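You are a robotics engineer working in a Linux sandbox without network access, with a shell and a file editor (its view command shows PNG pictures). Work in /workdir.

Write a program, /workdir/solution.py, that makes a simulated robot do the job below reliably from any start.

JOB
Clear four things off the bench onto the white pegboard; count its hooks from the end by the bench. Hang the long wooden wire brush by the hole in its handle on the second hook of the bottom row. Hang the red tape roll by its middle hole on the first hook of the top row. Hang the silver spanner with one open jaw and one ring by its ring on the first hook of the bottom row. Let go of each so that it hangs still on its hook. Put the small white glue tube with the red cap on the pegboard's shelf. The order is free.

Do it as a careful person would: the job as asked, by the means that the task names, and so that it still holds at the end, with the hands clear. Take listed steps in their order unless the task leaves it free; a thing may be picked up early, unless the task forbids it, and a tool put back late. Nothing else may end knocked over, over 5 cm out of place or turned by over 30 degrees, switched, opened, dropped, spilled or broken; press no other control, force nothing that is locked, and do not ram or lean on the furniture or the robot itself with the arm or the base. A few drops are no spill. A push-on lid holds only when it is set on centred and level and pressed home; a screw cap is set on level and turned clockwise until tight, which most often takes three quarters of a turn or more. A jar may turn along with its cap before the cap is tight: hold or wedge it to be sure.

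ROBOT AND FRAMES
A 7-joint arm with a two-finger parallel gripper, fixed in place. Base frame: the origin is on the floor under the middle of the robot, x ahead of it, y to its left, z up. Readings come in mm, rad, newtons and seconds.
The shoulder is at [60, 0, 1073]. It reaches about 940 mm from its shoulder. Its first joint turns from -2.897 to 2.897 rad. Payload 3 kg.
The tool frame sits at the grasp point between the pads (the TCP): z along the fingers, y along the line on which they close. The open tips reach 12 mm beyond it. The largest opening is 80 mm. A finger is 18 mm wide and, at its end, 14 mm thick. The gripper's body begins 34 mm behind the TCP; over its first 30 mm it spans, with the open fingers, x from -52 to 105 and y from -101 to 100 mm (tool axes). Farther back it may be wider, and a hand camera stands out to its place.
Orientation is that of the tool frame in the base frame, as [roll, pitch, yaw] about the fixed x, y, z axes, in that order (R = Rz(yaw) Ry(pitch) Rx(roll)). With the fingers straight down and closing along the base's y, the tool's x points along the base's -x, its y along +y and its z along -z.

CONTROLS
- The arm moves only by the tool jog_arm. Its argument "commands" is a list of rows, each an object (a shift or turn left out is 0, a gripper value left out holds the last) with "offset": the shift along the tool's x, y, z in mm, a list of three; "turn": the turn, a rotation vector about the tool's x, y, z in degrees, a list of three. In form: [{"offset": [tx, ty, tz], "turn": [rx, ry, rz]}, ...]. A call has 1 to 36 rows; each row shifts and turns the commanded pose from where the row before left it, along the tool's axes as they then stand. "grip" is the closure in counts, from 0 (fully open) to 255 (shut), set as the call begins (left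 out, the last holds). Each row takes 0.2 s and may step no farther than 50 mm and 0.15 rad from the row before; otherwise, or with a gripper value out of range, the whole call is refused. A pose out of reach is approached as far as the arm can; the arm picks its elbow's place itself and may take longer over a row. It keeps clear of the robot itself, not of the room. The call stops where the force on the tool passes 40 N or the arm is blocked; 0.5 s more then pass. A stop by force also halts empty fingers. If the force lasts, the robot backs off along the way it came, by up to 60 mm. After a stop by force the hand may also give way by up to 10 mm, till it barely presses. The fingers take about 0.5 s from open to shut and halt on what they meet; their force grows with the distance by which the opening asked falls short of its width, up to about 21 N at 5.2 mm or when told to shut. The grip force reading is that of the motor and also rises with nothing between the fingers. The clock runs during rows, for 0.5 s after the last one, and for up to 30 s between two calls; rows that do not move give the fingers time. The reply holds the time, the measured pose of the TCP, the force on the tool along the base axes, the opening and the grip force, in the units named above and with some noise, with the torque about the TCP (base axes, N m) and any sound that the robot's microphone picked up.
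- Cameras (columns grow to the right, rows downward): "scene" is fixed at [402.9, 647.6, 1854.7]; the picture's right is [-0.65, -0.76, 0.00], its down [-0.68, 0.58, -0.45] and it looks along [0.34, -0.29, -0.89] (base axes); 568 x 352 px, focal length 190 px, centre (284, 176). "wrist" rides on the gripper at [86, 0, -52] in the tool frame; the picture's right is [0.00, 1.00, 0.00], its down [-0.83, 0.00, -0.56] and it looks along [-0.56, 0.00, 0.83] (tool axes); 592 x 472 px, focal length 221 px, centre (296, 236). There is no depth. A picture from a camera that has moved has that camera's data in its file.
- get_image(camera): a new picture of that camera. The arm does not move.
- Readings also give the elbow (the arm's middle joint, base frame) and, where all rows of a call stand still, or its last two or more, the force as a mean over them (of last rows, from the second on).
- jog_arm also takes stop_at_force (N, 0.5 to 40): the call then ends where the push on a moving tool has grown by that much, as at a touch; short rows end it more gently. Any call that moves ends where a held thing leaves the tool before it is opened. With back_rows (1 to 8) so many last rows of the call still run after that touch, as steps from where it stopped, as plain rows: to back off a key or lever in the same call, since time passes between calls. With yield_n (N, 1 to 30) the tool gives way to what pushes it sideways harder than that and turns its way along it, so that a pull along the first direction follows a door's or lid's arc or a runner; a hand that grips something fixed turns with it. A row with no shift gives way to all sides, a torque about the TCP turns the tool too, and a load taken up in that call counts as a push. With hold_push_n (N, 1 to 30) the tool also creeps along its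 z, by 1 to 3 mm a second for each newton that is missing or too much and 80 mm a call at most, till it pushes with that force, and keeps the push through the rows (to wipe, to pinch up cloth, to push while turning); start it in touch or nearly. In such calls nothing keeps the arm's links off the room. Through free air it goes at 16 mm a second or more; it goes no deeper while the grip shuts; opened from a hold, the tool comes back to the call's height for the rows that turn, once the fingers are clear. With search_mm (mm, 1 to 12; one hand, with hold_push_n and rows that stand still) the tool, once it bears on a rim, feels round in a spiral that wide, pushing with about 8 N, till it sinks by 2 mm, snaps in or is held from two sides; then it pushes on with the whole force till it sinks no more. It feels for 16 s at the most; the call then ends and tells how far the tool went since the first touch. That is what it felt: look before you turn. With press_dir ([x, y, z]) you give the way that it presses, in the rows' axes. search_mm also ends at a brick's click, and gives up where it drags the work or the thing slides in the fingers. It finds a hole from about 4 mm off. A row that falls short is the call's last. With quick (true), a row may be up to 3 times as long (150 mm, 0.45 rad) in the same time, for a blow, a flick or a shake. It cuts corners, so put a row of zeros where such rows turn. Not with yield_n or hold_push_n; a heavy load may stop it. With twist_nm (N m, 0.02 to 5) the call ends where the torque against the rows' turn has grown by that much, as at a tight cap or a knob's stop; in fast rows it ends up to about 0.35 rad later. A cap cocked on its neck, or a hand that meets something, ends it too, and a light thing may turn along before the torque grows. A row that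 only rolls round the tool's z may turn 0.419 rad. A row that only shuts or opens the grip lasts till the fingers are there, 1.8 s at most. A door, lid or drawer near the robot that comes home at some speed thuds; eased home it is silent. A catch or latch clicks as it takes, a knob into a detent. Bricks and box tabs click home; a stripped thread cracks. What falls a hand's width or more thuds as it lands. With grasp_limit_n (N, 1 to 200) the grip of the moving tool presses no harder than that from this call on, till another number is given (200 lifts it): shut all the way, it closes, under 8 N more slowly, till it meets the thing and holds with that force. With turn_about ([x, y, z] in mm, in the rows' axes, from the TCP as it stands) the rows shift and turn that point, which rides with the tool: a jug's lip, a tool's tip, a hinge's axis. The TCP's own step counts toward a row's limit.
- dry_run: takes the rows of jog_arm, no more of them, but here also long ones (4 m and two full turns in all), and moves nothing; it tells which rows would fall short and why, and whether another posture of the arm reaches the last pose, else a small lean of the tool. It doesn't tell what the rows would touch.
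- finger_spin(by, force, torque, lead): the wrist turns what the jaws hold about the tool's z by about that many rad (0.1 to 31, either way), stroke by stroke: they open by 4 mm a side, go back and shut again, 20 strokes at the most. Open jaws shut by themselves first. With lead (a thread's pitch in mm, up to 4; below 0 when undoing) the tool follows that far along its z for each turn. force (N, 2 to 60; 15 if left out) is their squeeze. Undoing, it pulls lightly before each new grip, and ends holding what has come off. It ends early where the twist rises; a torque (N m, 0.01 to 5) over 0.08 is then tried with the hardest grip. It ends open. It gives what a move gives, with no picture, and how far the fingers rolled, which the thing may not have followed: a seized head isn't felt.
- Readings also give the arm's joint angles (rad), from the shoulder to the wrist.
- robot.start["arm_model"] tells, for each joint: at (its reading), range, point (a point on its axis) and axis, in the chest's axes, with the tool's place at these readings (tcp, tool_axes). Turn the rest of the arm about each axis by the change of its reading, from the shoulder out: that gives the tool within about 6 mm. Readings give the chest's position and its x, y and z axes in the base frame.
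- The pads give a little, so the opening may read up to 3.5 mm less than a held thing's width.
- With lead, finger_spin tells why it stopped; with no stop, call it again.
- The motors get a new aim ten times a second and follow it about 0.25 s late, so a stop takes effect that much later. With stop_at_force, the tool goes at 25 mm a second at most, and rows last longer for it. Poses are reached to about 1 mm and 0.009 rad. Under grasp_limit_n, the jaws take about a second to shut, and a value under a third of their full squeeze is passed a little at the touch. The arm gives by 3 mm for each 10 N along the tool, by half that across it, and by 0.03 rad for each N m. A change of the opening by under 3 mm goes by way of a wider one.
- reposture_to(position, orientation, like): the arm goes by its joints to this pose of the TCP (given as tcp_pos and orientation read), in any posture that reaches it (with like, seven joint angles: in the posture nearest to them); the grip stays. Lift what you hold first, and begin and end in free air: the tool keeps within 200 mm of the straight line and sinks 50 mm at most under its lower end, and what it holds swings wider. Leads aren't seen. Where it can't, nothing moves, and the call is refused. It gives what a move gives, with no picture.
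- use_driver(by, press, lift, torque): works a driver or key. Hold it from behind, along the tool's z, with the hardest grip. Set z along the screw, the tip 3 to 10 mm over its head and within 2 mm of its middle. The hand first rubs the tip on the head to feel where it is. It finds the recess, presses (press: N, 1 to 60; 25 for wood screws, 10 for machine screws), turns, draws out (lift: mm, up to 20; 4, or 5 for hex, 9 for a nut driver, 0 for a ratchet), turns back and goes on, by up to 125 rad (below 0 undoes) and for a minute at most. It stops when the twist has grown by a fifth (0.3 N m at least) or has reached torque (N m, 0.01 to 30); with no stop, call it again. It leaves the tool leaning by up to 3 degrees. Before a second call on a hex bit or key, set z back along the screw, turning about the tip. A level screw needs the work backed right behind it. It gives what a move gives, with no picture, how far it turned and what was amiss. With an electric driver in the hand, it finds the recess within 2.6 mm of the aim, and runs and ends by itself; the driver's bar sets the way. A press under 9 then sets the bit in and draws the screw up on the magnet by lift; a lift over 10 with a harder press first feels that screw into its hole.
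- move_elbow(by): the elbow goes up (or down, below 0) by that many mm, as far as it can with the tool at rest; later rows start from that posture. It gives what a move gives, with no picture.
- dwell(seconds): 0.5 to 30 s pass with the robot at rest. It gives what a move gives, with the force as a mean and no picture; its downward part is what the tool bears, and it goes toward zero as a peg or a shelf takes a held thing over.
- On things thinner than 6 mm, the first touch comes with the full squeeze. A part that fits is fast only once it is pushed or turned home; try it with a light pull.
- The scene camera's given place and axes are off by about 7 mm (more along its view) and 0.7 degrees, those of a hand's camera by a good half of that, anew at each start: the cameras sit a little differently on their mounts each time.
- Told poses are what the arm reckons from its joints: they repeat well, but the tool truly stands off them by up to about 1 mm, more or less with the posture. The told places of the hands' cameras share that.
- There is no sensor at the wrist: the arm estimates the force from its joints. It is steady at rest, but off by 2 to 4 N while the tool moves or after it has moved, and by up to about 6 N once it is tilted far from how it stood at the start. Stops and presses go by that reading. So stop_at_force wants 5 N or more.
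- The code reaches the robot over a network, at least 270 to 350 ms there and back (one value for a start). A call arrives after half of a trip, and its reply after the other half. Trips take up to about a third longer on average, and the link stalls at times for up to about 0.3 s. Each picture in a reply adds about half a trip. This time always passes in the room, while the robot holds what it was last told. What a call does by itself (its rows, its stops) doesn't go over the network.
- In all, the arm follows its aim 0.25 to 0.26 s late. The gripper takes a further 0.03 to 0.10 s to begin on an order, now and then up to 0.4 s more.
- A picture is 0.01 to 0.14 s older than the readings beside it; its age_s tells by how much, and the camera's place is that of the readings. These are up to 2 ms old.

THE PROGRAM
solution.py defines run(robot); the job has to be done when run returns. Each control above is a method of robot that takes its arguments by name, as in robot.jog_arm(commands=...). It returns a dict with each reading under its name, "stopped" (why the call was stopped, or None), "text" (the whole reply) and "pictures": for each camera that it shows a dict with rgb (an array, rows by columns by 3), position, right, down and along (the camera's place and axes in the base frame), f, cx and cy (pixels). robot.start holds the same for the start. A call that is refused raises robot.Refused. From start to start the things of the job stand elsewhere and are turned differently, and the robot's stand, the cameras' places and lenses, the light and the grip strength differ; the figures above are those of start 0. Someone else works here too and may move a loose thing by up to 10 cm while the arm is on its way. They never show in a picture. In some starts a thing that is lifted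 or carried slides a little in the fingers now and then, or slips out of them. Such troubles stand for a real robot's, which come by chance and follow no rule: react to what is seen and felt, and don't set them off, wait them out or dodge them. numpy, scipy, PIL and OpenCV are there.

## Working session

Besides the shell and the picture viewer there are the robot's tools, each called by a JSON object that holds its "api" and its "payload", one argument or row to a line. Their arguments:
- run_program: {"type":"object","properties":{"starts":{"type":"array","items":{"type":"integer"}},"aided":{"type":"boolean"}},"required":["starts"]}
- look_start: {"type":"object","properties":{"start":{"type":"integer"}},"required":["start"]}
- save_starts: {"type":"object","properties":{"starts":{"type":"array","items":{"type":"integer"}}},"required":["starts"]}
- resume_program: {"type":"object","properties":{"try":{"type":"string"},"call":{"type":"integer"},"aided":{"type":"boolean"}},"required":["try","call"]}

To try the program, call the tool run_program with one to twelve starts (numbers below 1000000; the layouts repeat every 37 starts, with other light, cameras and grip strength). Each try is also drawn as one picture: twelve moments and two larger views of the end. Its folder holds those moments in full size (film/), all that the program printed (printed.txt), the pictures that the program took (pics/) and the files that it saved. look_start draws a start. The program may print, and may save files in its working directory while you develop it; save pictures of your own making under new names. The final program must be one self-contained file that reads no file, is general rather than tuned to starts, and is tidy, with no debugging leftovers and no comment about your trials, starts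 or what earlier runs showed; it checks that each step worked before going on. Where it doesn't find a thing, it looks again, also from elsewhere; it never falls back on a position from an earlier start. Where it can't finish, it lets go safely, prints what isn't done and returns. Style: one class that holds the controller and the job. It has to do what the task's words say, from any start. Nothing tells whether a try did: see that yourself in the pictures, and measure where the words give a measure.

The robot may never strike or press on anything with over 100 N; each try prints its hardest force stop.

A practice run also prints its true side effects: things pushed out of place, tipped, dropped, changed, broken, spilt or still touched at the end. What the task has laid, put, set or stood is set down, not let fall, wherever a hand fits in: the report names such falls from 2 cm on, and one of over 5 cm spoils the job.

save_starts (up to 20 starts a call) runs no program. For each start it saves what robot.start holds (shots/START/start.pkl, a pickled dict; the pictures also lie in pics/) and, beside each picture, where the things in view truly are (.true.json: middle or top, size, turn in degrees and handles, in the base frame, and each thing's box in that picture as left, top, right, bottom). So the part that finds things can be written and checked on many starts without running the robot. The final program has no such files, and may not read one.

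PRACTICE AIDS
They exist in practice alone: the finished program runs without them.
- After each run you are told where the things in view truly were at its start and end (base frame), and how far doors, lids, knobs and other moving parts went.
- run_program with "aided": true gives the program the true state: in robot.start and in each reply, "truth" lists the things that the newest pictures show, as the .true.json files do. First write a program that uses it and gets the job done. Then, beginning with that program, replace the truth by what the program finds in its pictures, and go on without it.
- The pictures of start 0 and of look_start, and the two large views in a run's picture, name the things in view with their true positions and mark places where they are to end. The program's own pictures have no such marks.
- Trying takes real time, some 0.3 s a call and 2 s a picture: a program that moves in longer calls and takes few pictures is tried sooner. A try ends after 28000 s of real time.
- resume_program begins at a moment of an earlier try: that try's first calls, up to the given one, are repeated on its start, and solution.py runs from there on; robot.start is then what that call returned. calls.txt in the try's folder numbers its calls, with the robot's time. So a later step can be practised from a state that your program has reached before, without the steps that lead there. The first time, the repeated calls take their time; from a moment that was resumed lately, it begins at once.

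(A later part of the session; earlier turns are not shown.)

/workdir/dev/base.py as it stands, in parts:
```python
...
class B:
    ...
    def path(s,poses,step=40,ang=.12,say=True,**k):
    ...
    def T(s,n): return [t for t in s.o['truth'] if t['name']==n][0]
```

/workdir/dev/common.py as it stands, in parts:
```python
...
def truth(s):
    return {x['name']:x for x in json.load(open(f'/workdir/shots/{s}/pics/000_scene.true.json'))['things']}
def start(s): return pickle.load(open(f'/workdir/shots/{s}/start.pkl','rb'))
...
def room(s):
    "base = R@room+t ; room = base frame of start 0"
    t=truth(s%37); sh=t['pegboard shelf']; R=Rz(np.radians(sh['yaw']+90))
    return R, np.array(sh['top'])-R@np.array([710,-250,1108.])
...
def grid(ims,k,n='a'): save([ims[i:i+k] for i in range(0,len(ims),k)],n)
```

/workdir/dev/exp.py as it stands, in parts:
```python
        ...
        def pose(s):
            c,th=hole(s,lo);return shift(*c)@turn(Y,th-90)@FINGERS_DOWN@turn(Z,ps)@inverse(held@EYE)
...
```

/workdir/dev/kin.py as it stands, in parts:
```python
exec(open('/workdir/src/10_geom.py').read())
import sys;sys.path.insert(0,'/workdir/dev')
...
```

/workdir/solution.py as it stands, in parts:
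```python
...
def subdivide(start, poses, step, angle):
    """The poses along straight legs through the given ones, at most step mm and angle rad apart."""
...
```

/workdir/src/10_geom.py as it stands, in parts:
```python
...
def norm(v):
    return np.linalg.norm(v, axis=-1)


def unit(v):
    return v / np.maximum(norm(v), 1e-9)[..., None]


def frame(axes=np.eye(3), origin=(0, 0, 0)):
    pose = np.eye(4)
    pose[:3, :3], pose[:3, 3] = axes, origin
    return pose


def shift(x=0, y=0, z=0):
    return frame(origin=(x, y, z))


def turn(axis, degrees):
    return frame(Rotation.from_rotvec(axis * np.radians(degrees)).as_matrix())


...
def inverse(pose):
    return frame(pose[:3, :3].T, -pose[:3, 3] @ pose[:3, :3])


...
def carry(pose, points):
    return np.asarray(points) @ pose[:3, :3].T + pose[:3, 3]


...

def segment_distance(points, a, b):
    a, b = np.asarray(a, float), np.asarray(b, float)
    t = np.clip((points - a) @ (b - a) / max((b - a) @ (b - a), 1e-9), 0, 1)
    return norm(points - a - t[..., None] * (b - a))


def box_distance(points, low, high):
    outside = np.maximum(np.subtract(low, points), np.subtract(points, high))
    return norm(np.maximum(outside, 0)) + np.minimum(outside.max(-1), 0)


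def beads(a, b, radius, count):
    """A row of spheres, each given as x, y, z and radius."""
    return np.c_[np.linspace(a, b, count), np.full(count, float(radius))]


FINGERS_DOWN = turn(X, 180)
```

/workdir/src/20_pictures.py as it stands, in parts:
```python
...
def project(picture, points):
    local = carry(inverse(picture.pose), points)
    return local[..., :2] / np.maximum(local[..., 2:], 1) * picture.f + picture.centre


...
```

```bash
cd /workdir && cat dev/exp.py dev/t2.py dev/sheet.py; ls runs
```

```text
CAMT=frame(Rotation.from_matrix(CAMR).as_matrix()@Rotation.from_rotvec([.0044,.0021,-.0009]).as_matrix(),[81.83,-1.59,-47.26])
def pic(o,w):
    p=Picture(blur(o['pictures']['wrist']['rgb'],.7),CAMT,221,np.array([295.5,235.5]),None);m=np.ones((472,592),'u1')
    for sg in(1,-1):
        P=np.array([(x*sx,sg*(w/2+y),z) for sx in(1,-1) for x,y,z in((11,-2,14),(11,17,14),(13,-2,-40),(13,30,-40),(13,30,-22))])
        cv2.fillConvexPoly(m,cv2.convexHull(project(p,P).astype('i4')),0)
    m[450:]=0;m[:4]=0;return p._replace(free=m)
W=brush_wood()
TIP=np.array([676.2,-136.1,1320]);D1=np.array([np.cos(1.157),0,-np.sin(1.157)]);D2=np.array([np.cos(.07),0,-np.sin(.07)])
def P(s): return TIP+D1*min(s,19.3)+D2*max(s-19.3,0)
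def hole(s,lo,h=7.):
    d=P(s+h)-P(s-h);return (P(s-h)+2*P(s)+P(s+h))/4,np.clip(np.degrees(np.arctan2(-d[2],d[0])),lo,62)
EYE=shift(123.6,0,33)@FINGERS_DOWN
def run(robot):
    b=B(robot);S=30;AL=15
    def go(T,**k): b.go(T[:3,3],T[:3,:3],say=False,**k)
    b.go([450,0,1300],say=False)
    def G():
        t=b.T('wire brush');return shift(*t['centre'])@turn(Z,t['yaw']+180)@shift(z=-20)
    grasp=shift(-S,0,26)@FINGERS_DOWN@turn(Y,AL)
    T=shift(z=200)@G()@grasp;b.rep(T[:3,3],T[:3,:3],[1.6,-.3,0,2.5,0,1,0])
    for i in range(2): go(shift(z=50)@G()@grasp,grip=90);b.upd({**b.o,**b.shot()})
    go(G()@grasp,step=15);go(G()@grasp,grip=255);go(shift(z=50)@G()@grasp,step=10);go(shift(z=300)@G()@grasp)
    held=nom=inverse(grasp)
    for ps,lo,like in((0,25,[.3,-.7,-.5,2.4,-.2,.6,-3.3]),(-45,15,[-1.18,-.87,.34,2.44,.7,1.26,1.32]),(-90,8,[-.8,-.48,.15,2.11,.43,1.11,.81])):
        def pose(s):
            c,th=hole(s,lo);return shift(*c)@turn(Y,th-90)@FINGERS_DOWN@turn(Z,ps)@inverse(held@EYE)
        T=shift(-60)@pose(-30);b.rep(T[:3,3],T[:3,:3],like);go(pose(-25),step=20)
        held,q=best_fit(pic(b.shot(),30),W,[shift(x,0,z)@turn(Y,a)@nom for x in(-10,0,10) for z in (0,10) for a in(-10,0,10)],[10,1,10,.03,.3,.03],nom)
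        for s in (-11,-3,5,12,15,17,19,21,23,26,30,24,21,19,17,14,5,-5,-25):
            T=pose(s);go(T,step=4,ang=.04);o=b.shot();new,q=fit_outline(pic(o,30),W,held,[10,1,10,.03,.3,.03],(12,8,5,3,2,1.5,1.5),nom)
            E=frame(b.R,b.p)@new@EYE;c,th=hole(s,lo)
            print(s,'slip',between(held@EYE,new@EYE)[:3].round(1),'hole err',((E[:3,3]-c)@turn(Y,th-90)[:3,:3]*[1,1,-1]).round(1),round(th),round(np.degrees(np.arcsin(-E[2,2]))),'arm',(b.p-T[:3,3]).round(1),'F',b.o['contact_force'],round(q,2));held=new
        go(shift(-60)@pose(-30))
import sys;sys.path.insert(0,'/workdir/dev')
from common import *
from lat import *
from base import CAM,CAMR
np.set_printoptions(suppress=True,precision=4,linewidth=150)
LL=pickle.load(open('runs/005_start0/log.pkl','rb'));L=LL[:21]
V=[];ids=[]
for n,o in enumerate(L):
    p=o['pictures']['wrist']
    C=o['R']@CAMR@Rot.from_rotvec([.004,.003,0]).as_matrix();c=o['p']+o['R']@([86.5,1.3,-52.4]+CAMR@[-1.3,3.6,6.5])
    px=dots(p['rgb'])
    r=np.c_[(px-[295.5,235.5])/221,np.ones(len(px))]@C.T
    w=c+r*((759.6-c[0])/r[:,:1]);q=(w[:,1:]-[119.4,1320.4])/25.4;near=np.argsort(np.linalg.norm(w-c,axis=1))[:40];sh=np.angle(np.exp(2j*np.pi*q[near]).mean(0))/2/np.pi;sh[1]=(sh[1]-(0 if o['R'][2,0]<.3 else -.45)+.5)%1-.5+(0 if o['R'][2,0]<.3 else -.45);print(n,sh.round(2),end=';');q=q-sh;ij=q.round()
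    ok=(abs(q-ij).max(1)<.15)&(r[:,0]/np.linalg.norm(r,axis=1)>.4)&(ij[:,0]<=3)&(ij[:,1]>=-12)
    V.append((o['p'],o['R'],px[ok],ij[ok]))
def cam(x,p,R,e=np.zeros(6)):
    R=R@Rot.from_rotvec(e[3:]).as_matrix()
    return p+e[:3]+R@x[4:7],R@CAMR@Rot.from_rotvec(x[7:10]).as_matrix()
def res(x,full=False):
    out=[]
    for i,(p,R,px,ij) in enumerate(V):
        P=np.c_[np.zeros(len(ij)),ij*25.4]@Rz(x[3]).T+x[:3]
        c,C=cam(x,p,R,x[10+6*i:16+6*i])
        q=(P-c)@C
        out.append((q[:,:2]/q[:,2:]*221+[295.5,235.5]-px).ravel())
    if full: return out
    e=x[10:].reshape(-1,6)
    return np.concatenate(out+[(e[:,:3]/.3*.4).ravel(),(e[:,3:]/.001*.4).ravel()])
x0=np.r_[759.6,119.4,1320.4,0,80,0,-50,0,0,0,np.zeros(6*len(V))]
r=least_squares(res,x0,loss='soft_l1',x_scale='jac');x=r.x
print(x[:10]);print(x[10:].reshape(-1,6).std(0));print([round(float(np.median(abs(a))),2) for a in res(x,True)])
cams=[cam(x,o['p'],o['R'],x[10+6*i:16+6*i] if i<21 else np.zeros(6))+(o['pictures']['wrist']['rgb'],) for i,o in enumerate(LL[:-1])]
pickle.dump(cams,open('dev/cams5.pkl','wb'))
import sys;sys.path.insert(0,'/workdir/dev')
from common import *
import glob
d=glob.glob(f'/workdir/runs/{int(sys.argv[1]):03d}_*')[0]
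fs=sorted(glob.glob(d+'/pics/*.png'),key=lambda f:int(f.split('/')[-1].split('_')[0]))
sel=eval('np.arange(len(fs))['+sys.argv[2]+']');sc=float(sys.argv[3]) if len(sys.argv)>3 else .6
crop=eval(sys.argv[4]) if len(sys.argv)>4 else None
ims=[]
for k in sel:
    im=np.array(Image.open(fs[k]).convert('RGB'))
    if crop: im=im[crop[1]:crop[3],crop[0]:crop[2]]
    im=cv2.resize(im,None,fx=sc,fy=sc,interpolation=cv2.INTER_AREA if sc<1 else cv2.INTER_CUBIC);cv2.putText(im,f'{k}:'+fs[k].split('/')[-1][:4],(2,12),0,.45,(255,255,0));ims.append(im)
grid(ims,max(1,1500//ims[0].shape[1]));print(len(fs))
002_start1
004_start0
005_start0
006_start0
007_start0
008_start0
009_start0
010_start24
```

View /workdir/start0/pics/000_scene.png

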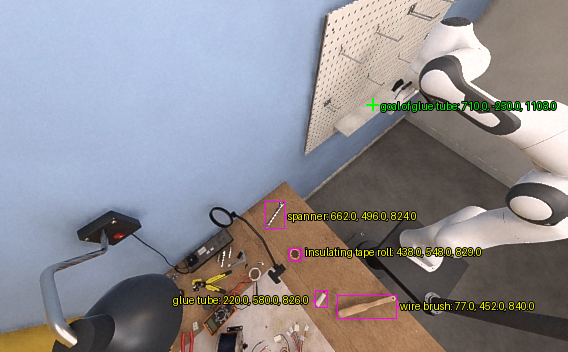

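```bash
cd /workdir && python -c "
import sys;sys.path.insert(0,'dev')
from common import *
c=pickle.load(open('dev/cams5.pkl','rb'))
grid([c[k][2] for k in (1,5,21,22,23,24)],3)
for k in (1,5,21,22,23,24): print(k,c[k][0].round(),c[k][1][:,2].round(2))
for s in range(37):
    R,t=room(s);T=truth(s)
    sh=R.T@(np.array([0,0,1073])-t)
    o='%2d base %4d %4d y%3d'%(s,sh[0],sh[1],np.degrees(np.arctan2(R[0,1],R[0,0])))
    for n in ('wire brush','spanner','insulating tape roll','glue tube'):
        if n in T:
            p=R.T@(np.array(T[n]['centre'])-t);o+=' | %s %3d %3d %4d'%(n[:2],p[0],p[1],(T[n].get('yaw',0)+180+np.degrees(np.arctan2(R[0,1],R[0,0]))+180)%360-180)
    print(o)
print(start(0)['arm_model']);print(start(0).keys())
"
```

```text
1 [ 437.    0. 1401.] [ 1. -0. -0.]
5 [ 661.  185. 1316.] [ 0.76 -0.24 -0.6 ]
21 [ 423.  272. 1248.] [ 0.19  0.53 -0.83]
22 [ 231.  358. 1198.] [ 0.48  0.28 -0.83]
23 [ 601.  268. 1147.] [ 0.    0.56 -0.83]
24 [ 153.  318. 1147.] [-0.01  0.56 -0.83]
 0 base    0    0 y  0 | wi  77 452 -117 | sp 662 496  108 | in 438 548   79 | gl 220 580  100
 1 base   50 -100 y  0 | wi 334 395 -148 | sp 654 376  154 | in 510 564  126 | gl 227 535   66
 2 base   50  -50 y  0 | wi 250 578  102 | sp 641 581   41 | in 506 563    1 | gl 423 565  169
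 3 base  -50    0 y  0 | wi 281 358   14 | sp 506 436    0 | in 618 529   28 | gl 416 519    4
 4 base    0 -100 y 45 | wi 292 413  155 | sp 482 488  114 | in 598 534   -9 | gl 220 517  176
 5 base   50    0 y  0 | wi 100 500  -58 | sp 719 564 -115 | in 312 560   -4 | gl 225 489 -118
 6 base   50 -100 y  0 | wi 209 425 -110 | sp 723 492 -124 | in 520 506 -159 | gl 317 529  127
 7 base  150 -100 y  0 | wi 151 457  -82 | sp 698 588   54 | in 527 576 -112 | gl 274 509 -115
 8 base  150 -200 y  0 | wi 184 448  115 | sp 657 396 -122 | in 511 437  -12 | gl 372 495   19
 9 base   50  -50 y  0 | wi 270 400 -180 | sp 682 550 -161 | in 505 491  -93 | gl 245 484 -110
10 base  149 -100 y 45 | wi 113 450 -100 | sp 525 438 -144 | in 553 557   84 | gl 354 370   46
11 base    0    0 y  0 | wi 198 558  130 | sp 710 409  142 | in 487 464   59 | gl 412 589   35
12 base    0  -50 y  0 | wi 246 435   58 | sp 616 568  120 | in 510 506    1 | gl 394 520  -48
13 base    0    0 y  0 | wi 123 398  -29 | sp 459 589    6 | in 604 489 -154 | gl 112 575  -29
14 base   50 -100 y  0 | wi 149 534  -42 | sp 548 368  164 | in 486 474  116 | gl 441 568   -9
15 base    0    0 y  0 | wi 329 467  124 | sp 696 387   12 | in 521 558  178 | gl 196 524  -65
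16 base   50  -50 y  0 | wi 237 496  -88 | sp 554 441  -79 | in 450 477  -30 | gl 134 553   25
17 base    0  -50 y  0 | wi 137 369 -156 | sp 588 366  -30 | in 603 562 -180 | gl 327 452  -10
18 base    0  -50 y  0 | wi 219 424  -59 | sp 674 410  -80 | in 547 473   81 | gl 405 353   66
19 base    0    0 y  0 | wi 127 483 -144 | sp 498 448   -8 | in 519 580  137 | gl 317 444   39
20 base    0 -100 y  0 | wi 347 440    1 | sp 683 493 -169 | in 529 496   92 | gl  59 413   -2
21 base   50 -100 y  0 | wi 328 616   87 | sp 602 382    6 | in 428 584   59 | gl 238 509  129
22 base    0    0 y  0 | wi 143 456    2 | sp 695 364  172 | in 500 547 -103 | gl 509 436  -22
23 base  -50    0 y  0 | wi 138 522 -140 | sp 676 506  -17 | in 438 555 -171 | gl 324 511 -140
24 base  -50    0 y 45 | wi 116 462  -36 | sp 729 381   93 | in 448 499  -38 | gl 382 587   19
25 base    0    0 y 45 | wi 148 489   36 | sp 509 351  176 | in 617 442  152 | gl 383 527 -127
26 base  200  -50 y  0 | wi 233 378 -152 | sp 660 478  100 | in 588 594  177 | gl 439 338  -20
27 base  -50  -49 y 45 | wi  61 463  115 | sp 623 419 -125 | in 471 570   25 | gl 282 533  -86
28 base    0    0 y  0 | wi 177 434 -178 | sp 673 547 -107 | in 520 547 -115 | gl 134 519 -162
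29 base    0  -50 y  0 | wi 148 528   75 | sp 687 451  -55 | in 557 578  -93 | gl 377 447 -152
30 base  150 -200 y  0 | wi 362 396  -24 | sp 660 411  -37 | in 306 577    1 | gl 139 532    6
31 base    0  -49 y 45 | wi 137 530  158 | sp 697 510   63 | in 484 566 -151 | gl 419 538  -90
32 base    0    0 y 45 | wi 125 499  125 | sp 629 467 -143 | in 298 563 -130 | gl 234 340   27
33 base    0  -50 y  0 | wi 349 542  -76 | sp 685 535 -149 | in 523 541  136 | gl 118 526  128
34 base   49 -100 y 45 | wi 181 565 -154 | sp 700 481 -130 | in 481 582  115 | gl 306 423   76
35 base  -50  -50 y  0 | wi 164 569  168 | sp 499 573 -173 | in 345 573   13 | gl 387 340  178
36 base   50  -50 y  0 | wi 259 491 -172 | sp 450 336    3 | in 560 497  -44 | gl 272 580 -162
{'at': [-0.09198, -0.10105, -0.0733, 1.57848, -0.00733, 1.66312, -0.16528], 'range': [[-2.86234, 2.86234], [-1.72788, 1.72788], [-2.86234, 2.86234], [0.10472, 3.03687], [-2.86234, 2.86234], [-0.57596, 3.12414], [-3.64774, 2.07694]], 'point': [[60.0, 0.0, 0.0], [60.0, 0.0, 0.0], [28.3, 2.9, 314.4], [109.2, -10.6, 322.7], [478.7, -72.9, 440.5], [478.7, -72.9, 440.5], [565.5, -87.4, 333.6]], 'axis': [[0.0, 0.0, 1.0], [0.0918, 0.9958, 0.0], [-0.1004, 0.0093, 0.9949], [0.1641, 0.9864, 0.0074], [0.9821, -0.164, 0.0929], [0.1647, 0.9863, 0.0], [0.0007, -0.0001, -1.0]], 'slides': [False, False, False, False, False, False, False], 'tcp': [565.6, -87.4, 233.6], 'tool_axes': [[-1.0, 0.0001, -0.0007], [0.0001, 1.0, -0.0001], [0.0007, -0.0001, -1.0]]}
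dict_keys(['stopped', 'text', 'time_s', 'tcp_pos', 'orientation', 'contact_force', 'torque', 'width', 'grasp_force', 'joint angles', 'elbow', 'chest position', 'chest axes', 'pictures', 'arm_model'])
```

View /workdir/v/a.png

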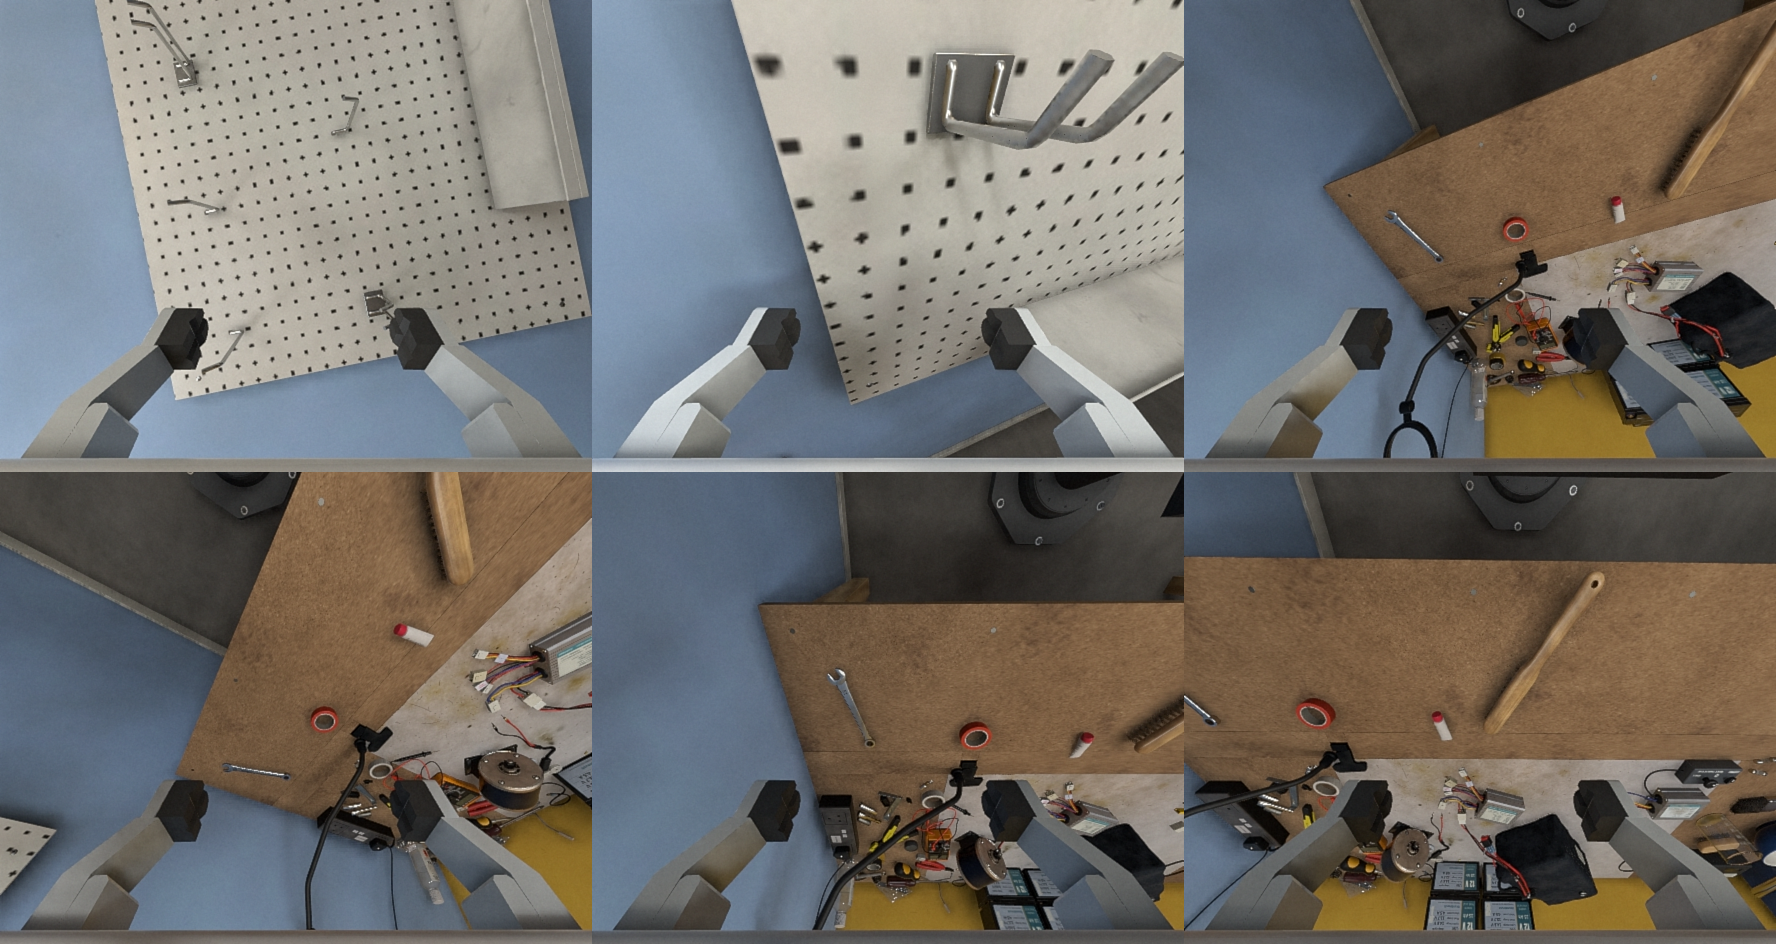

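```bash
cd /workdir && python - <<'E'
s=open('src/10_geom.py').read()
i=s.index('def segment_distance')
s=s[:i]+'''def segment_distance(points, a, b):
    points, way = points - a, np.subtract(b, a)
    return norm(points - np.clip(points @ way / max(way @ way, 1e-9), 0, 1)[..., None] * way)


def box_distance(points, low, high):
    outside = np.maximum(np.subtract(low, points), np.subtract(points, high))
    deepest = np.maximum(np.maximum(outside[..., 0], outside[..., 1]), outside[..., 2])
    return norm(np.maximum(outside, 0)) + np.minimum(deepest, 0)


def beads(rods):
    """Spheres (x, y, z, radius) that fill the rods; a rod is two ends and a radius."""
    return np.concatenate([np.linspace([*a, r], [*b, r], int(0.7 * norm(np.subtract(a, b)) / r) + 2)
                           for a, b, r in rods])


def carry_beads(poses, spheres):
    """The spheres at each of many poses."""
    poses = np.asarray(poses)
    placed = np.tile(spheres, (len(poses), 1, 1))
    placed[..., :3] = spheres[:, :3] @ poses[:, :3, :3].transpose(0, 2, 1) + poses[:, None, :3, 3]
    return placed


def carry_rods(pose, rods):
    return [(carry(pose, a), carry(pose, b), r) for a, b, r in rods]


def clearance(spheres, boxes=(), rods=()):
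    """For each set of spheres, its smallest gap to the boxes and rods."""
    centres, gap = spheres[..., :3], np.inf
    for low, high in boxes:
        gap = np.minimum(gap, box_distance(centres, low, high))
    for a, b, radius in rods:
        gap = np.minimum(gap, segment_distance(centres, a, b) - radius)
    return (gap - spheres[..., 3]).min(-1)


def looking(eye, target, up=Z):
    """The pose of a camera at eye that looks at target."""
    along = unit(np.subtract(target, eye))
    right = unit(np.cross(along, up))
    return frame(np.c_[right, np.cross(along, right), along], eye)


FINGERS_DOWN = turn(X, 180)
'''
s=s.replace("return np.linalg.norm(v, axis=-1)",'return np.sqrt(np.einsum("...i,...i", v, v))')
open('src/10_geom.py','w').write(s)
E
cat > src/40_arm.py <<'E'


# ---------------------------------------------------------------- the arm

Arm = namedtuple("Arm", "base points axes at limits tool")

# The links behind joints 3 to 6 as rods, from the shoulder, with all joints at zero.
LINK_RODS = {
    2: [((0, 0, 120), (0, 0, 256), 58), ((82, 10, 316), (82, 60, 316), 55)],
    3: [((82, -10, 316), (82, -60, 316), 55), ((0, 0, 376), (0, 0, 420), 57)],
    4: [((0, 0, 470), (0, 20, 500), 57), ((0, 65, 535), (0, 95, 650), 36), ((0, -5, 700), (0, 82, 700), 52)],
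    5: [((-88, 0, 660), (-88, 0, 725), 49)],
}
WRIST_RODS = [((0, 0, -120), (0, 0, -150), 45), ((-40, 0, -123), (-68, 0, -123), 21)]
PALM_RODS = [((x, -92, z), (x, 92, z), 11) for x, z in ((-9, -45), (9, -45), (-13, -90), (13, -90))] + [
    ((-40, 0, -46), (-40, 0, -90), 12), ((0, -80, -68), (0, 80, -68), 23)]
CAMERA_RODS = [((x, -16, z), (x, 16, z), 10) for x, z in ((98, -50), (108, -64), (72, -66), (84, -84), (50, -90))]
STAND_RODS = [((-150, 178, 700), (-150, 178, 1560), 25), ((-150, 178, 1560), (-150, 178, 1600), 60),
              ((40, 0, 0), (40, 0, 1000), 90)]


def finger_rods(opening):
    tip, root = opening / 2 + 7, opening / 2 + 17
    return [rod for side in (-1, 1) for rod in [((0, side * (tip + 3), -8), (0, side * root, -30), 11)]
            + [((x, side * tip, 6), (x, side * tip, -4), 7) for x in (-4, 4)]]


def arm_from(readings):
    model = readings["arm_model"]
    chest = frame(np.transpose(readings["chest axes"]), readings["chest position"])
    tool = frame(Rotation.from_matrix(np.transpose(model["tool_axes"])).as_matrix(), model["tcp"])
    return Arm(np.eye(4), carry(chest, model["point"]), unit(model["axis"] @ chest[:3, :3].T),
               np.array(model["at"]), np.array(model["range"]), chest @ tool)


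def link_moves(arm, postures):
    """For each posture, how each link is moved from where the arm model has it."""
    screws = np.zeros((7, 4, 4))
    screws[:, :3, :3] = np.cross(np.eye(3), arm.axes[:, None])
    screws[:, :3, 3] = np.cross(arm.points, arm.axes)
    angle = (postures - arm.at)[..., None, None]
    moves = np.eye(4) + np.sin(angle) * screws + (1 - np.cos(angle)) * (screws @ screws)
    for k in range(7):
        moves[:, k] = (moves[:, k - 1] if k else arm.base) @ moves[:, k]
    return moves


def tool_poses(arm, postures):
    return link_moves(arm, postures)[:, 6] @ arm.tool


def link_beads(arm, postures):
    upright = link_moves(arm._replace(base=np.eye(4)), np.zeros((1, 7)))[0]
    moves = link_moves(arm, postures)
    return np.concatenate([carry_beads(moves[:, k] @ inverse(upright[k]) @ shift(*arm.points[1]), beads(rods))
                           for k, rods in LINK_RODS.items()], axis=1)


def reach(arm, postures, pose, rounds):
    """Bends each posture towards a tool pose. Gives the postures and which of them got there."""
    for _ in range(rounds):
        moves = link_moves(arm, postures)
        tools = moves[:, 6] @ arm.tool
        miss = np.c_[(pose[:3, 3] - tools[:, :3, 3]) / 1000,
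                     Rotation.from_matrix(pose[:3, :3] @ tools[:, :3, :3].transpose(0, 2, 1)).as_rotvec()]
        axes = np.einsum("nkij,kj->nki", moves[..., :3, :3], arm.axes)
        points = np.einsum("nkij,kj->nki", moves[..., :3, :3], arm.points) + moves[..., :3, 3]
        jacobian = np.concatenate([np.cross(axes, tools[:, None, :3, 3] - points) / 1000, axes], -1)
        damped = jacobian.transpose(0, 2, 1) @ jacobian + 1e-4 * np.eye(6)
        step = (jacobian @ np.linalg.solve(damped, miss[..., None]))[..., 0]
        postures = np.clip(postures + step / np.maximum(1, abs(step).max(1, keepdims=True) / 0.4), *arm.limits.T)
    return postures, norm(miss) < 1e-3


def joint_slack(arm, postures):
    """How far each posture is from a joint's limit or a stretched elbow, in rad."""
    slack = np.minimum(postures - arm.limits[:, 0], arm.limits[:, 1] - postures).min(1)
    return np.minimum(slack, postures[:, 3] - 0.6)
E
cat > dev/lib.py <<'E'
import sys,glob;sys.path.insert(0,'/workdir/dev')
from common import *
for f in sorted(glob.glob('/workdir/src/[1-8]*.py')): exec(compile(open(f).read(),f,'exec'))
np.set_printoptions(suppress=True,precision=2,linewidth=190)
def true_base(s):
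    R,t=room(s);return shift(-759.6,-194.2,0)@inverse(frame(R,t))
E
python - <<'E'
exec(open('/workdir/dev/lib.py').read())
ims=[]
for s in (0,3,9,24,7,13):
    d=start(s);a=arm_from(d);p=d['pictures']['scene'];q=np.array([d['joint angles']])
    P=Picture(0,frame(np.c_[p['right'],p['down'],p['along']],p['position']),p['f'],np.array([p['cx'],p['cy']]),0)
    S=np.r_[link_beads(a,q)[0],carry_beads(tool_poses(a,q),beads(WRIST_RODS+CAMERA_RODS))[0],beads(STAND_RODS)]
    im=p['rgb'].copy()
    for b in S:
        z=carry(inverse(P.pose),b[:3])[2]
        if z>50: cv2.circle(im,tuple(project(P,b[:3]).astype(int)),int(b[3]*P.f/z),(255,0,0))
    ims.append(im)
grid(ims,3)
E
ls runs/009_start0 runs/009_start0/film
```

```text
runs/009_start0:
calls.txt
film
film.png
log.pkl
pics
printed.txt
solution.py

runs/009_start0/film:
00_0s.png
01_13s.png
02_33s.png
03_44s.png
04_54s.png
05_73s.png
06_84s.png
07_104s.png
08_118s.png
09_134s.png
10_158s.png
11_169s.png
```

View /workdir/v/a.png

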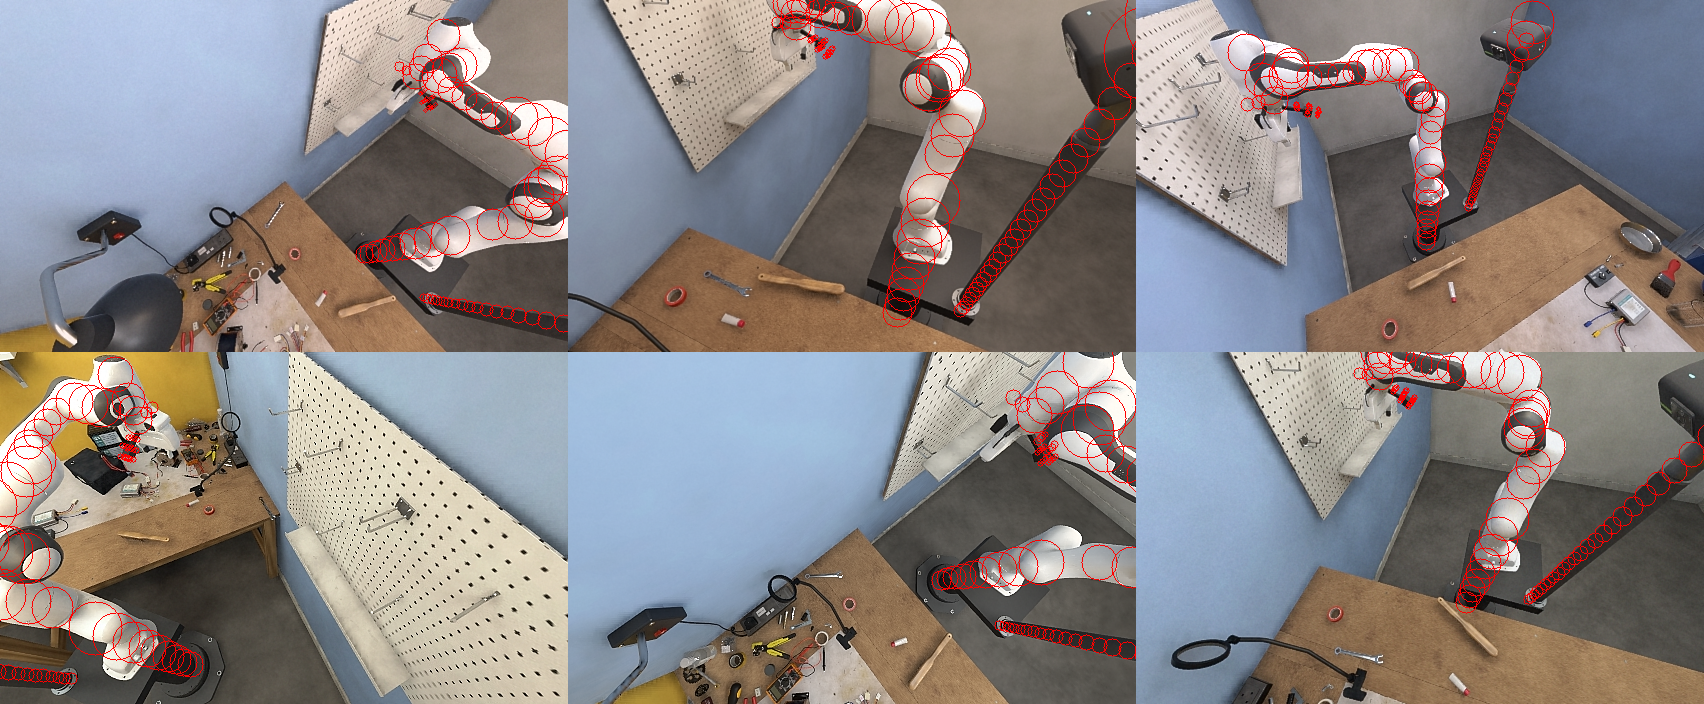

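```bash
cd /workdir && python - <<'E'
s=open('src/40_arm.py').read()
s=s.replace("5: [((-88, 0, 660), (-88, 0, 725), 49)]","5: [((-88, 0, 640), (-88, 0, 725), 50)]")
s=s.replace("((-150, 178, 1560), (-150, 178, 1600), 60)","((-150, 148, 1530), (-150, 208, 1530), 70)")
open('src/40_arm.py','w').write(s)
E
cat > src/60_control.py <<'E'


# ---------------------------------------------------------------- the controller and the job

class Setback(Exception):
    """A step that didn't work."""


class PegboardJob:
    def __init__(self, robot):
        self.robot = robot
        self.random = np.random.default_rng(0)
        self.arm = arm_from(robot.start)
        self.read(robot.start)
        told = robot.start["pictures"]["wrist"]
        axes = Rotation.from_matrix(np.c_[told["right"], told["down"], told["along"]]).as_matrix()
        self.mount = inverse(self.tool) @ frame(axes, told["position"])     # the camera in the tool frame

    # ------------------------------------------------------------ moving

    def read(self, reply):
        axes = Rotation.from_euler("xyz", reply["orientation"]).as_matrix()
        self.tool = self.arm.base @ frame(axes, reply["tcp_pos"])
        self.force = self.arm.base[:3, :3] @ reply["contact_force"]
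        self.posture = np.array(reply["joint angles"])
        self.opening = reply["width"]
        return reply["stopped"]

    def jog(self, *poses, step=25, angle=0.1, **options):
        """Moves the tool in straight legs through the poses. Gives why it was stopped, or None."""
        path = [self.tool] + subdivide(self.tool, poses, step, angle)
        rows = [{"offset": leg[:3].tolist(), "turn": np.degrees(leg[3:]).tolist()}
                for leg in map(between, path, path[1:])]
        for first in range(0, len(rows), 36):
            stopped = self.read(self.robot.jog_arm(commands=rows[first:first + 36], **options))
            if stopped:
                return stopped
        return None
E
cat > dev/probe.py <<'E'
np.set_printoptions(suppress=True,precision=2,linewidth=190)
import pickle
def run(robot):
    j=PegboardJob(robot);log=[]
    D=turn(Z,180)@FINGERS_DOWN
    def rep(T,like):
        j.read(robot.reposture_to(position=T[:3,3].tolist(),orientation=Rotation.from_matrix(T[:3,:3]).as_euler('xyz').tolist(),like=list(like)))
    def best(T):
        q,ok=reach(j.arm,j.random.uniform(*j.arm.limits.T,(100,7)),T,30);q=q[ok];return q[(np.minimum(joint_slack(j.arm,q),.5)-.05*norm(q-j.posture)).argmax()]
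    j.jog(shift(-100)@j.tool)
    ox,oy=%f,%f
    # bare wall between the board and the bench
    for name,R in (('back0',turn(Y,0)),('back-10',turn(Y,-10)),('back-20',turn(Y,-20)),('back-30',turn(Y,-30)),('yaw20',turn(Z,20)@turn(Y,-20)),('yaw40',turn(Z,40)@turn(Y,-20)),('yaw-20',turn(Z,-20)@turn(Y,-20)),('yaw-40',turn(Z,-40)@turn(Y,-20)),('side',turn(Z,90)),('side-',turn(Z,-90))):
        T=shift(ox+650,oy+370,1050)@D@R
        j.jog(shift(ox+500,oy+370,1200)@D,T) if name=='back0' else j.jog(T)
        s=j.jog(shift(130)@T,step=4,stop_at_force=7);print(name,(j.tool[0,3]-ox).round(1),j.force,j.posture,j.tool[:3,2]);j.jog(T)
    for name,R,g in (('tips',turn(Y,0),140),('l20',turn(Y,20),140),('l-20',turn(Y,-20),140),('l-30',turn(Y,-30),140),('l-45',turn(Y,-45),140),('l40',turn(Y,40),140),('l55',turn(Y,55),140),('r30',turn(X,30),255),('r45',turn(X,45),255)):
        T=shift(ox+490,oy+470,930)@turn(Z,60)@D@R
        j.jog(T,grip=g)
        s=j.jog(shift(z=-110)@T,step=3,stop_at_force=7);print(name,(j.tool[2,3]-820).round(1),j.force,j.posture,j.tool[:3,2]);j.jog(T)
    p=robot.start['pictures']['scene'];c=np.array(p['position']);a=np.array(p['along'])
    j.jog(shift(-100,-100,350)@j.tool,grip=0)
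    for sg in (90,0,180):
        u=unit(np.cross(a,Z));zz=u*np.sign(u@(c+a*300));yy=a;R=frame(np.c_[np.cross(yy,zz),yy,zz],c+a*280)@turn(Z,sg)@shift(z=80)
        try: rep(R,best(R));robot.get_image(camera='scene');log.append(j.tool)
        except Exception as e: print(e)
    pickle.dump(log,open('log.pkl','wb'))
E
python - <<'E'
exec(open('/workdir/dev/lib.py').read())
R,t=room(26);print(t,start(26)['pictures']['scene']['position'],start(26)['pictures']['scene']['along'])
open('/workdir/solution.py','w').write(''.join(open(f).read() for f in sorted(glob.glob('/workdir/src/*.py')))+open('/workdir/dev/probe.py').read()%(t[0],t[1]))
E
```

```text
[-200.   50.    0.] [ 219.1  496.6 1854.6] [-0.12 -0.42 -0.9 ]
```

{"api": "run_program", "payload": {
  "starts": [26],
  "aided": true
}}

```text
start 26: the program ran to its end; ended at 202 s after 62 calls; force stops 0; side effects: none; picture: runs/011_start26/film.png
truly, at the start (base frame, mm): wire brush middle [33.0, 428.0, 840.0], turned 28.0 degrees; bottom second pegboard hook top [509.0, -86.0, 1303.0], turned -90.0 degrees; insulating tape roll middle [388.0, 644.0, 829.0], turned -3.0 degrees; top left pegboard hook top [503.0, 168.0, 1507.0], turned -90.0 degrees; spanner middle [460.0, 528.0, 824.0], turned -80.0 degrees; bottom left pegboard hook top [526.0, 168.0, 1302.0], turned -90.0 degrees; glue tube middle [239.0, 388.0, 826.0], turned 160.0 degrees; pegboard shelf top [510.0, -200.0, 1108.0], turned -90.0 degrees
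truly, at the end (base frame, mm): wire brush middle [33.0, 428.0, 840.0], turned 28.0 degrees; bottom second pegboard hook top [509.0, -86.0, 1303.0], turned -90.0 degrees; insulating tape roll middle [388.0, 644.0, 829.0], turned -3.0 degrees; top left pegboard hook top [503.0, 168.0, 1507.0], turned -90.0 degrees; spanner middle [460.0, 528.0, 824.0], turned -80.0 degrees; bottom left pegboard hook top [526.0, 168.0, 1302.0], turned -90.0 degrees; glue tube middle [239.0, 388.0, 826.0], turned 160.0 degrees; pegboard shelf top [510.0, -200.0, 1108.0], turned -90.0 degrees
back0 729.5 [-2.  -2.1 -2.2] [-0.19  0.48  1.07  1.76 -0.45  1.18  1.02] [-0.    0.01 -1.  ]
back-10 738.2 [-0.3 -1.4 -2.3] [-0.18  0.4   1.04  1.85 -0.56  1.03  1.08] [ 0.17 -0.   -0.99]
back-20 748.3 [-0.7  0.1 -1.7] [-0.19  0.35  1.04  1.92 -0.72  0.9   1.2 ] [ 0.34  0.   -0.94]
back-30 759.4 [-1.8 -2.5 -1.5] [-0.21  0.36  1.05  1.97 -0.98  0.82  1.39] [ 0.5  -0.   -0.86]
yaw20 744.9 [-0.5 -2.2 -2.3] [-0.15  0.43  1.06  1.84 -0.8   1.09  1.58] [ 0.32 -0.11 -0.94]
yaw40 719.1 [-1.5 -0.7 -2.7] [-0.07  0.42  1.03  1.81 -0.75  1.24  1.93] [ 0.26 -0.21 -0.94]
yaw-20 745.1 [-2.8 -2.  -0.5] [-0.27  0.32  1.06  2.   -0.62  0.74  0.79] [ 0.32  0.12 -0.94]
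yaw-40 719.0 [-1.3  0.8 -2.1] [-0.26  0.17  1.02  2.12 -0.3   0.6   0.25] [ 0.27  0.22 -0.94]
side 678.5 [-1.8 -0.4 -1.9] [-1.12 -0.97  1.52  1.86  0.97  1.44  1.75] [ 0.01 -0.   -1.  ]
side- 681.4 [-2.5 -1.5 -1.5] [-1.23 -0.42  1.89  1.91  0.44  1.13 -1.08] [ 0.  0. -1.]
tips 12.5 [-0.4 -2.  -1.3] [-1.03 -0.75  2.18  2.09  0.89  0.8  -0.47] [ 0.   -0.01 -1.  ]
l20 14.6 [-0.7 -1.5 -1.2] [-1.18 -0.88  2.19  1.8   0.74  1.28 -0.36] [-0.17 -0.29 -0.94]
l-20 14.8 [-2.1 -0.5  0.8] [-1.04 -0.66  2.32  2.23  1.31  0.34 -0.82] [ 0.17  0.29 -0.94]
l-30 15.3 [-3.1 -1.2 -0.4] [-1.09 -0.64  2.41  2.19  1.84  0.18 -1.31] [ 0.25  0.43 -0.87]
l-45 32.2 [-1.7 -0.9 -0.5] [-0.86 -0.75  2.16  2.21  2.54  0.31 -1.87] [ 0.35  0.61 -0.71]
l40 15.2 [-0.2 -2.   0.6] [-1.42 -1.02  2.33  1.43  0.59  1.71 -0.27] [-0.32 -0.55 -0.77]
l55 87.1 [ 0.2 -2.  -1.5] [-1.55 -1.09  2.33  1.1   0.55  2.16 -0.24] [-0.41 -0.7  -0.58]
r30 17.3 [-0.8 -0.6  1.2] [-0.82 -0.97  2.06  2.05  0.47  0.79 -0.02] [ 0.44 -0.25 -0.86]
r45 40.2 [-0.6 -3.1  2.2] [-0.74 -1.06  2.    2.    0.26  0.89  0.15] [ 0.61 -0.35 -0.71]
it found no way there; nothing moved
it found no way there; nothing moved
it found no way there; nothing moved
```

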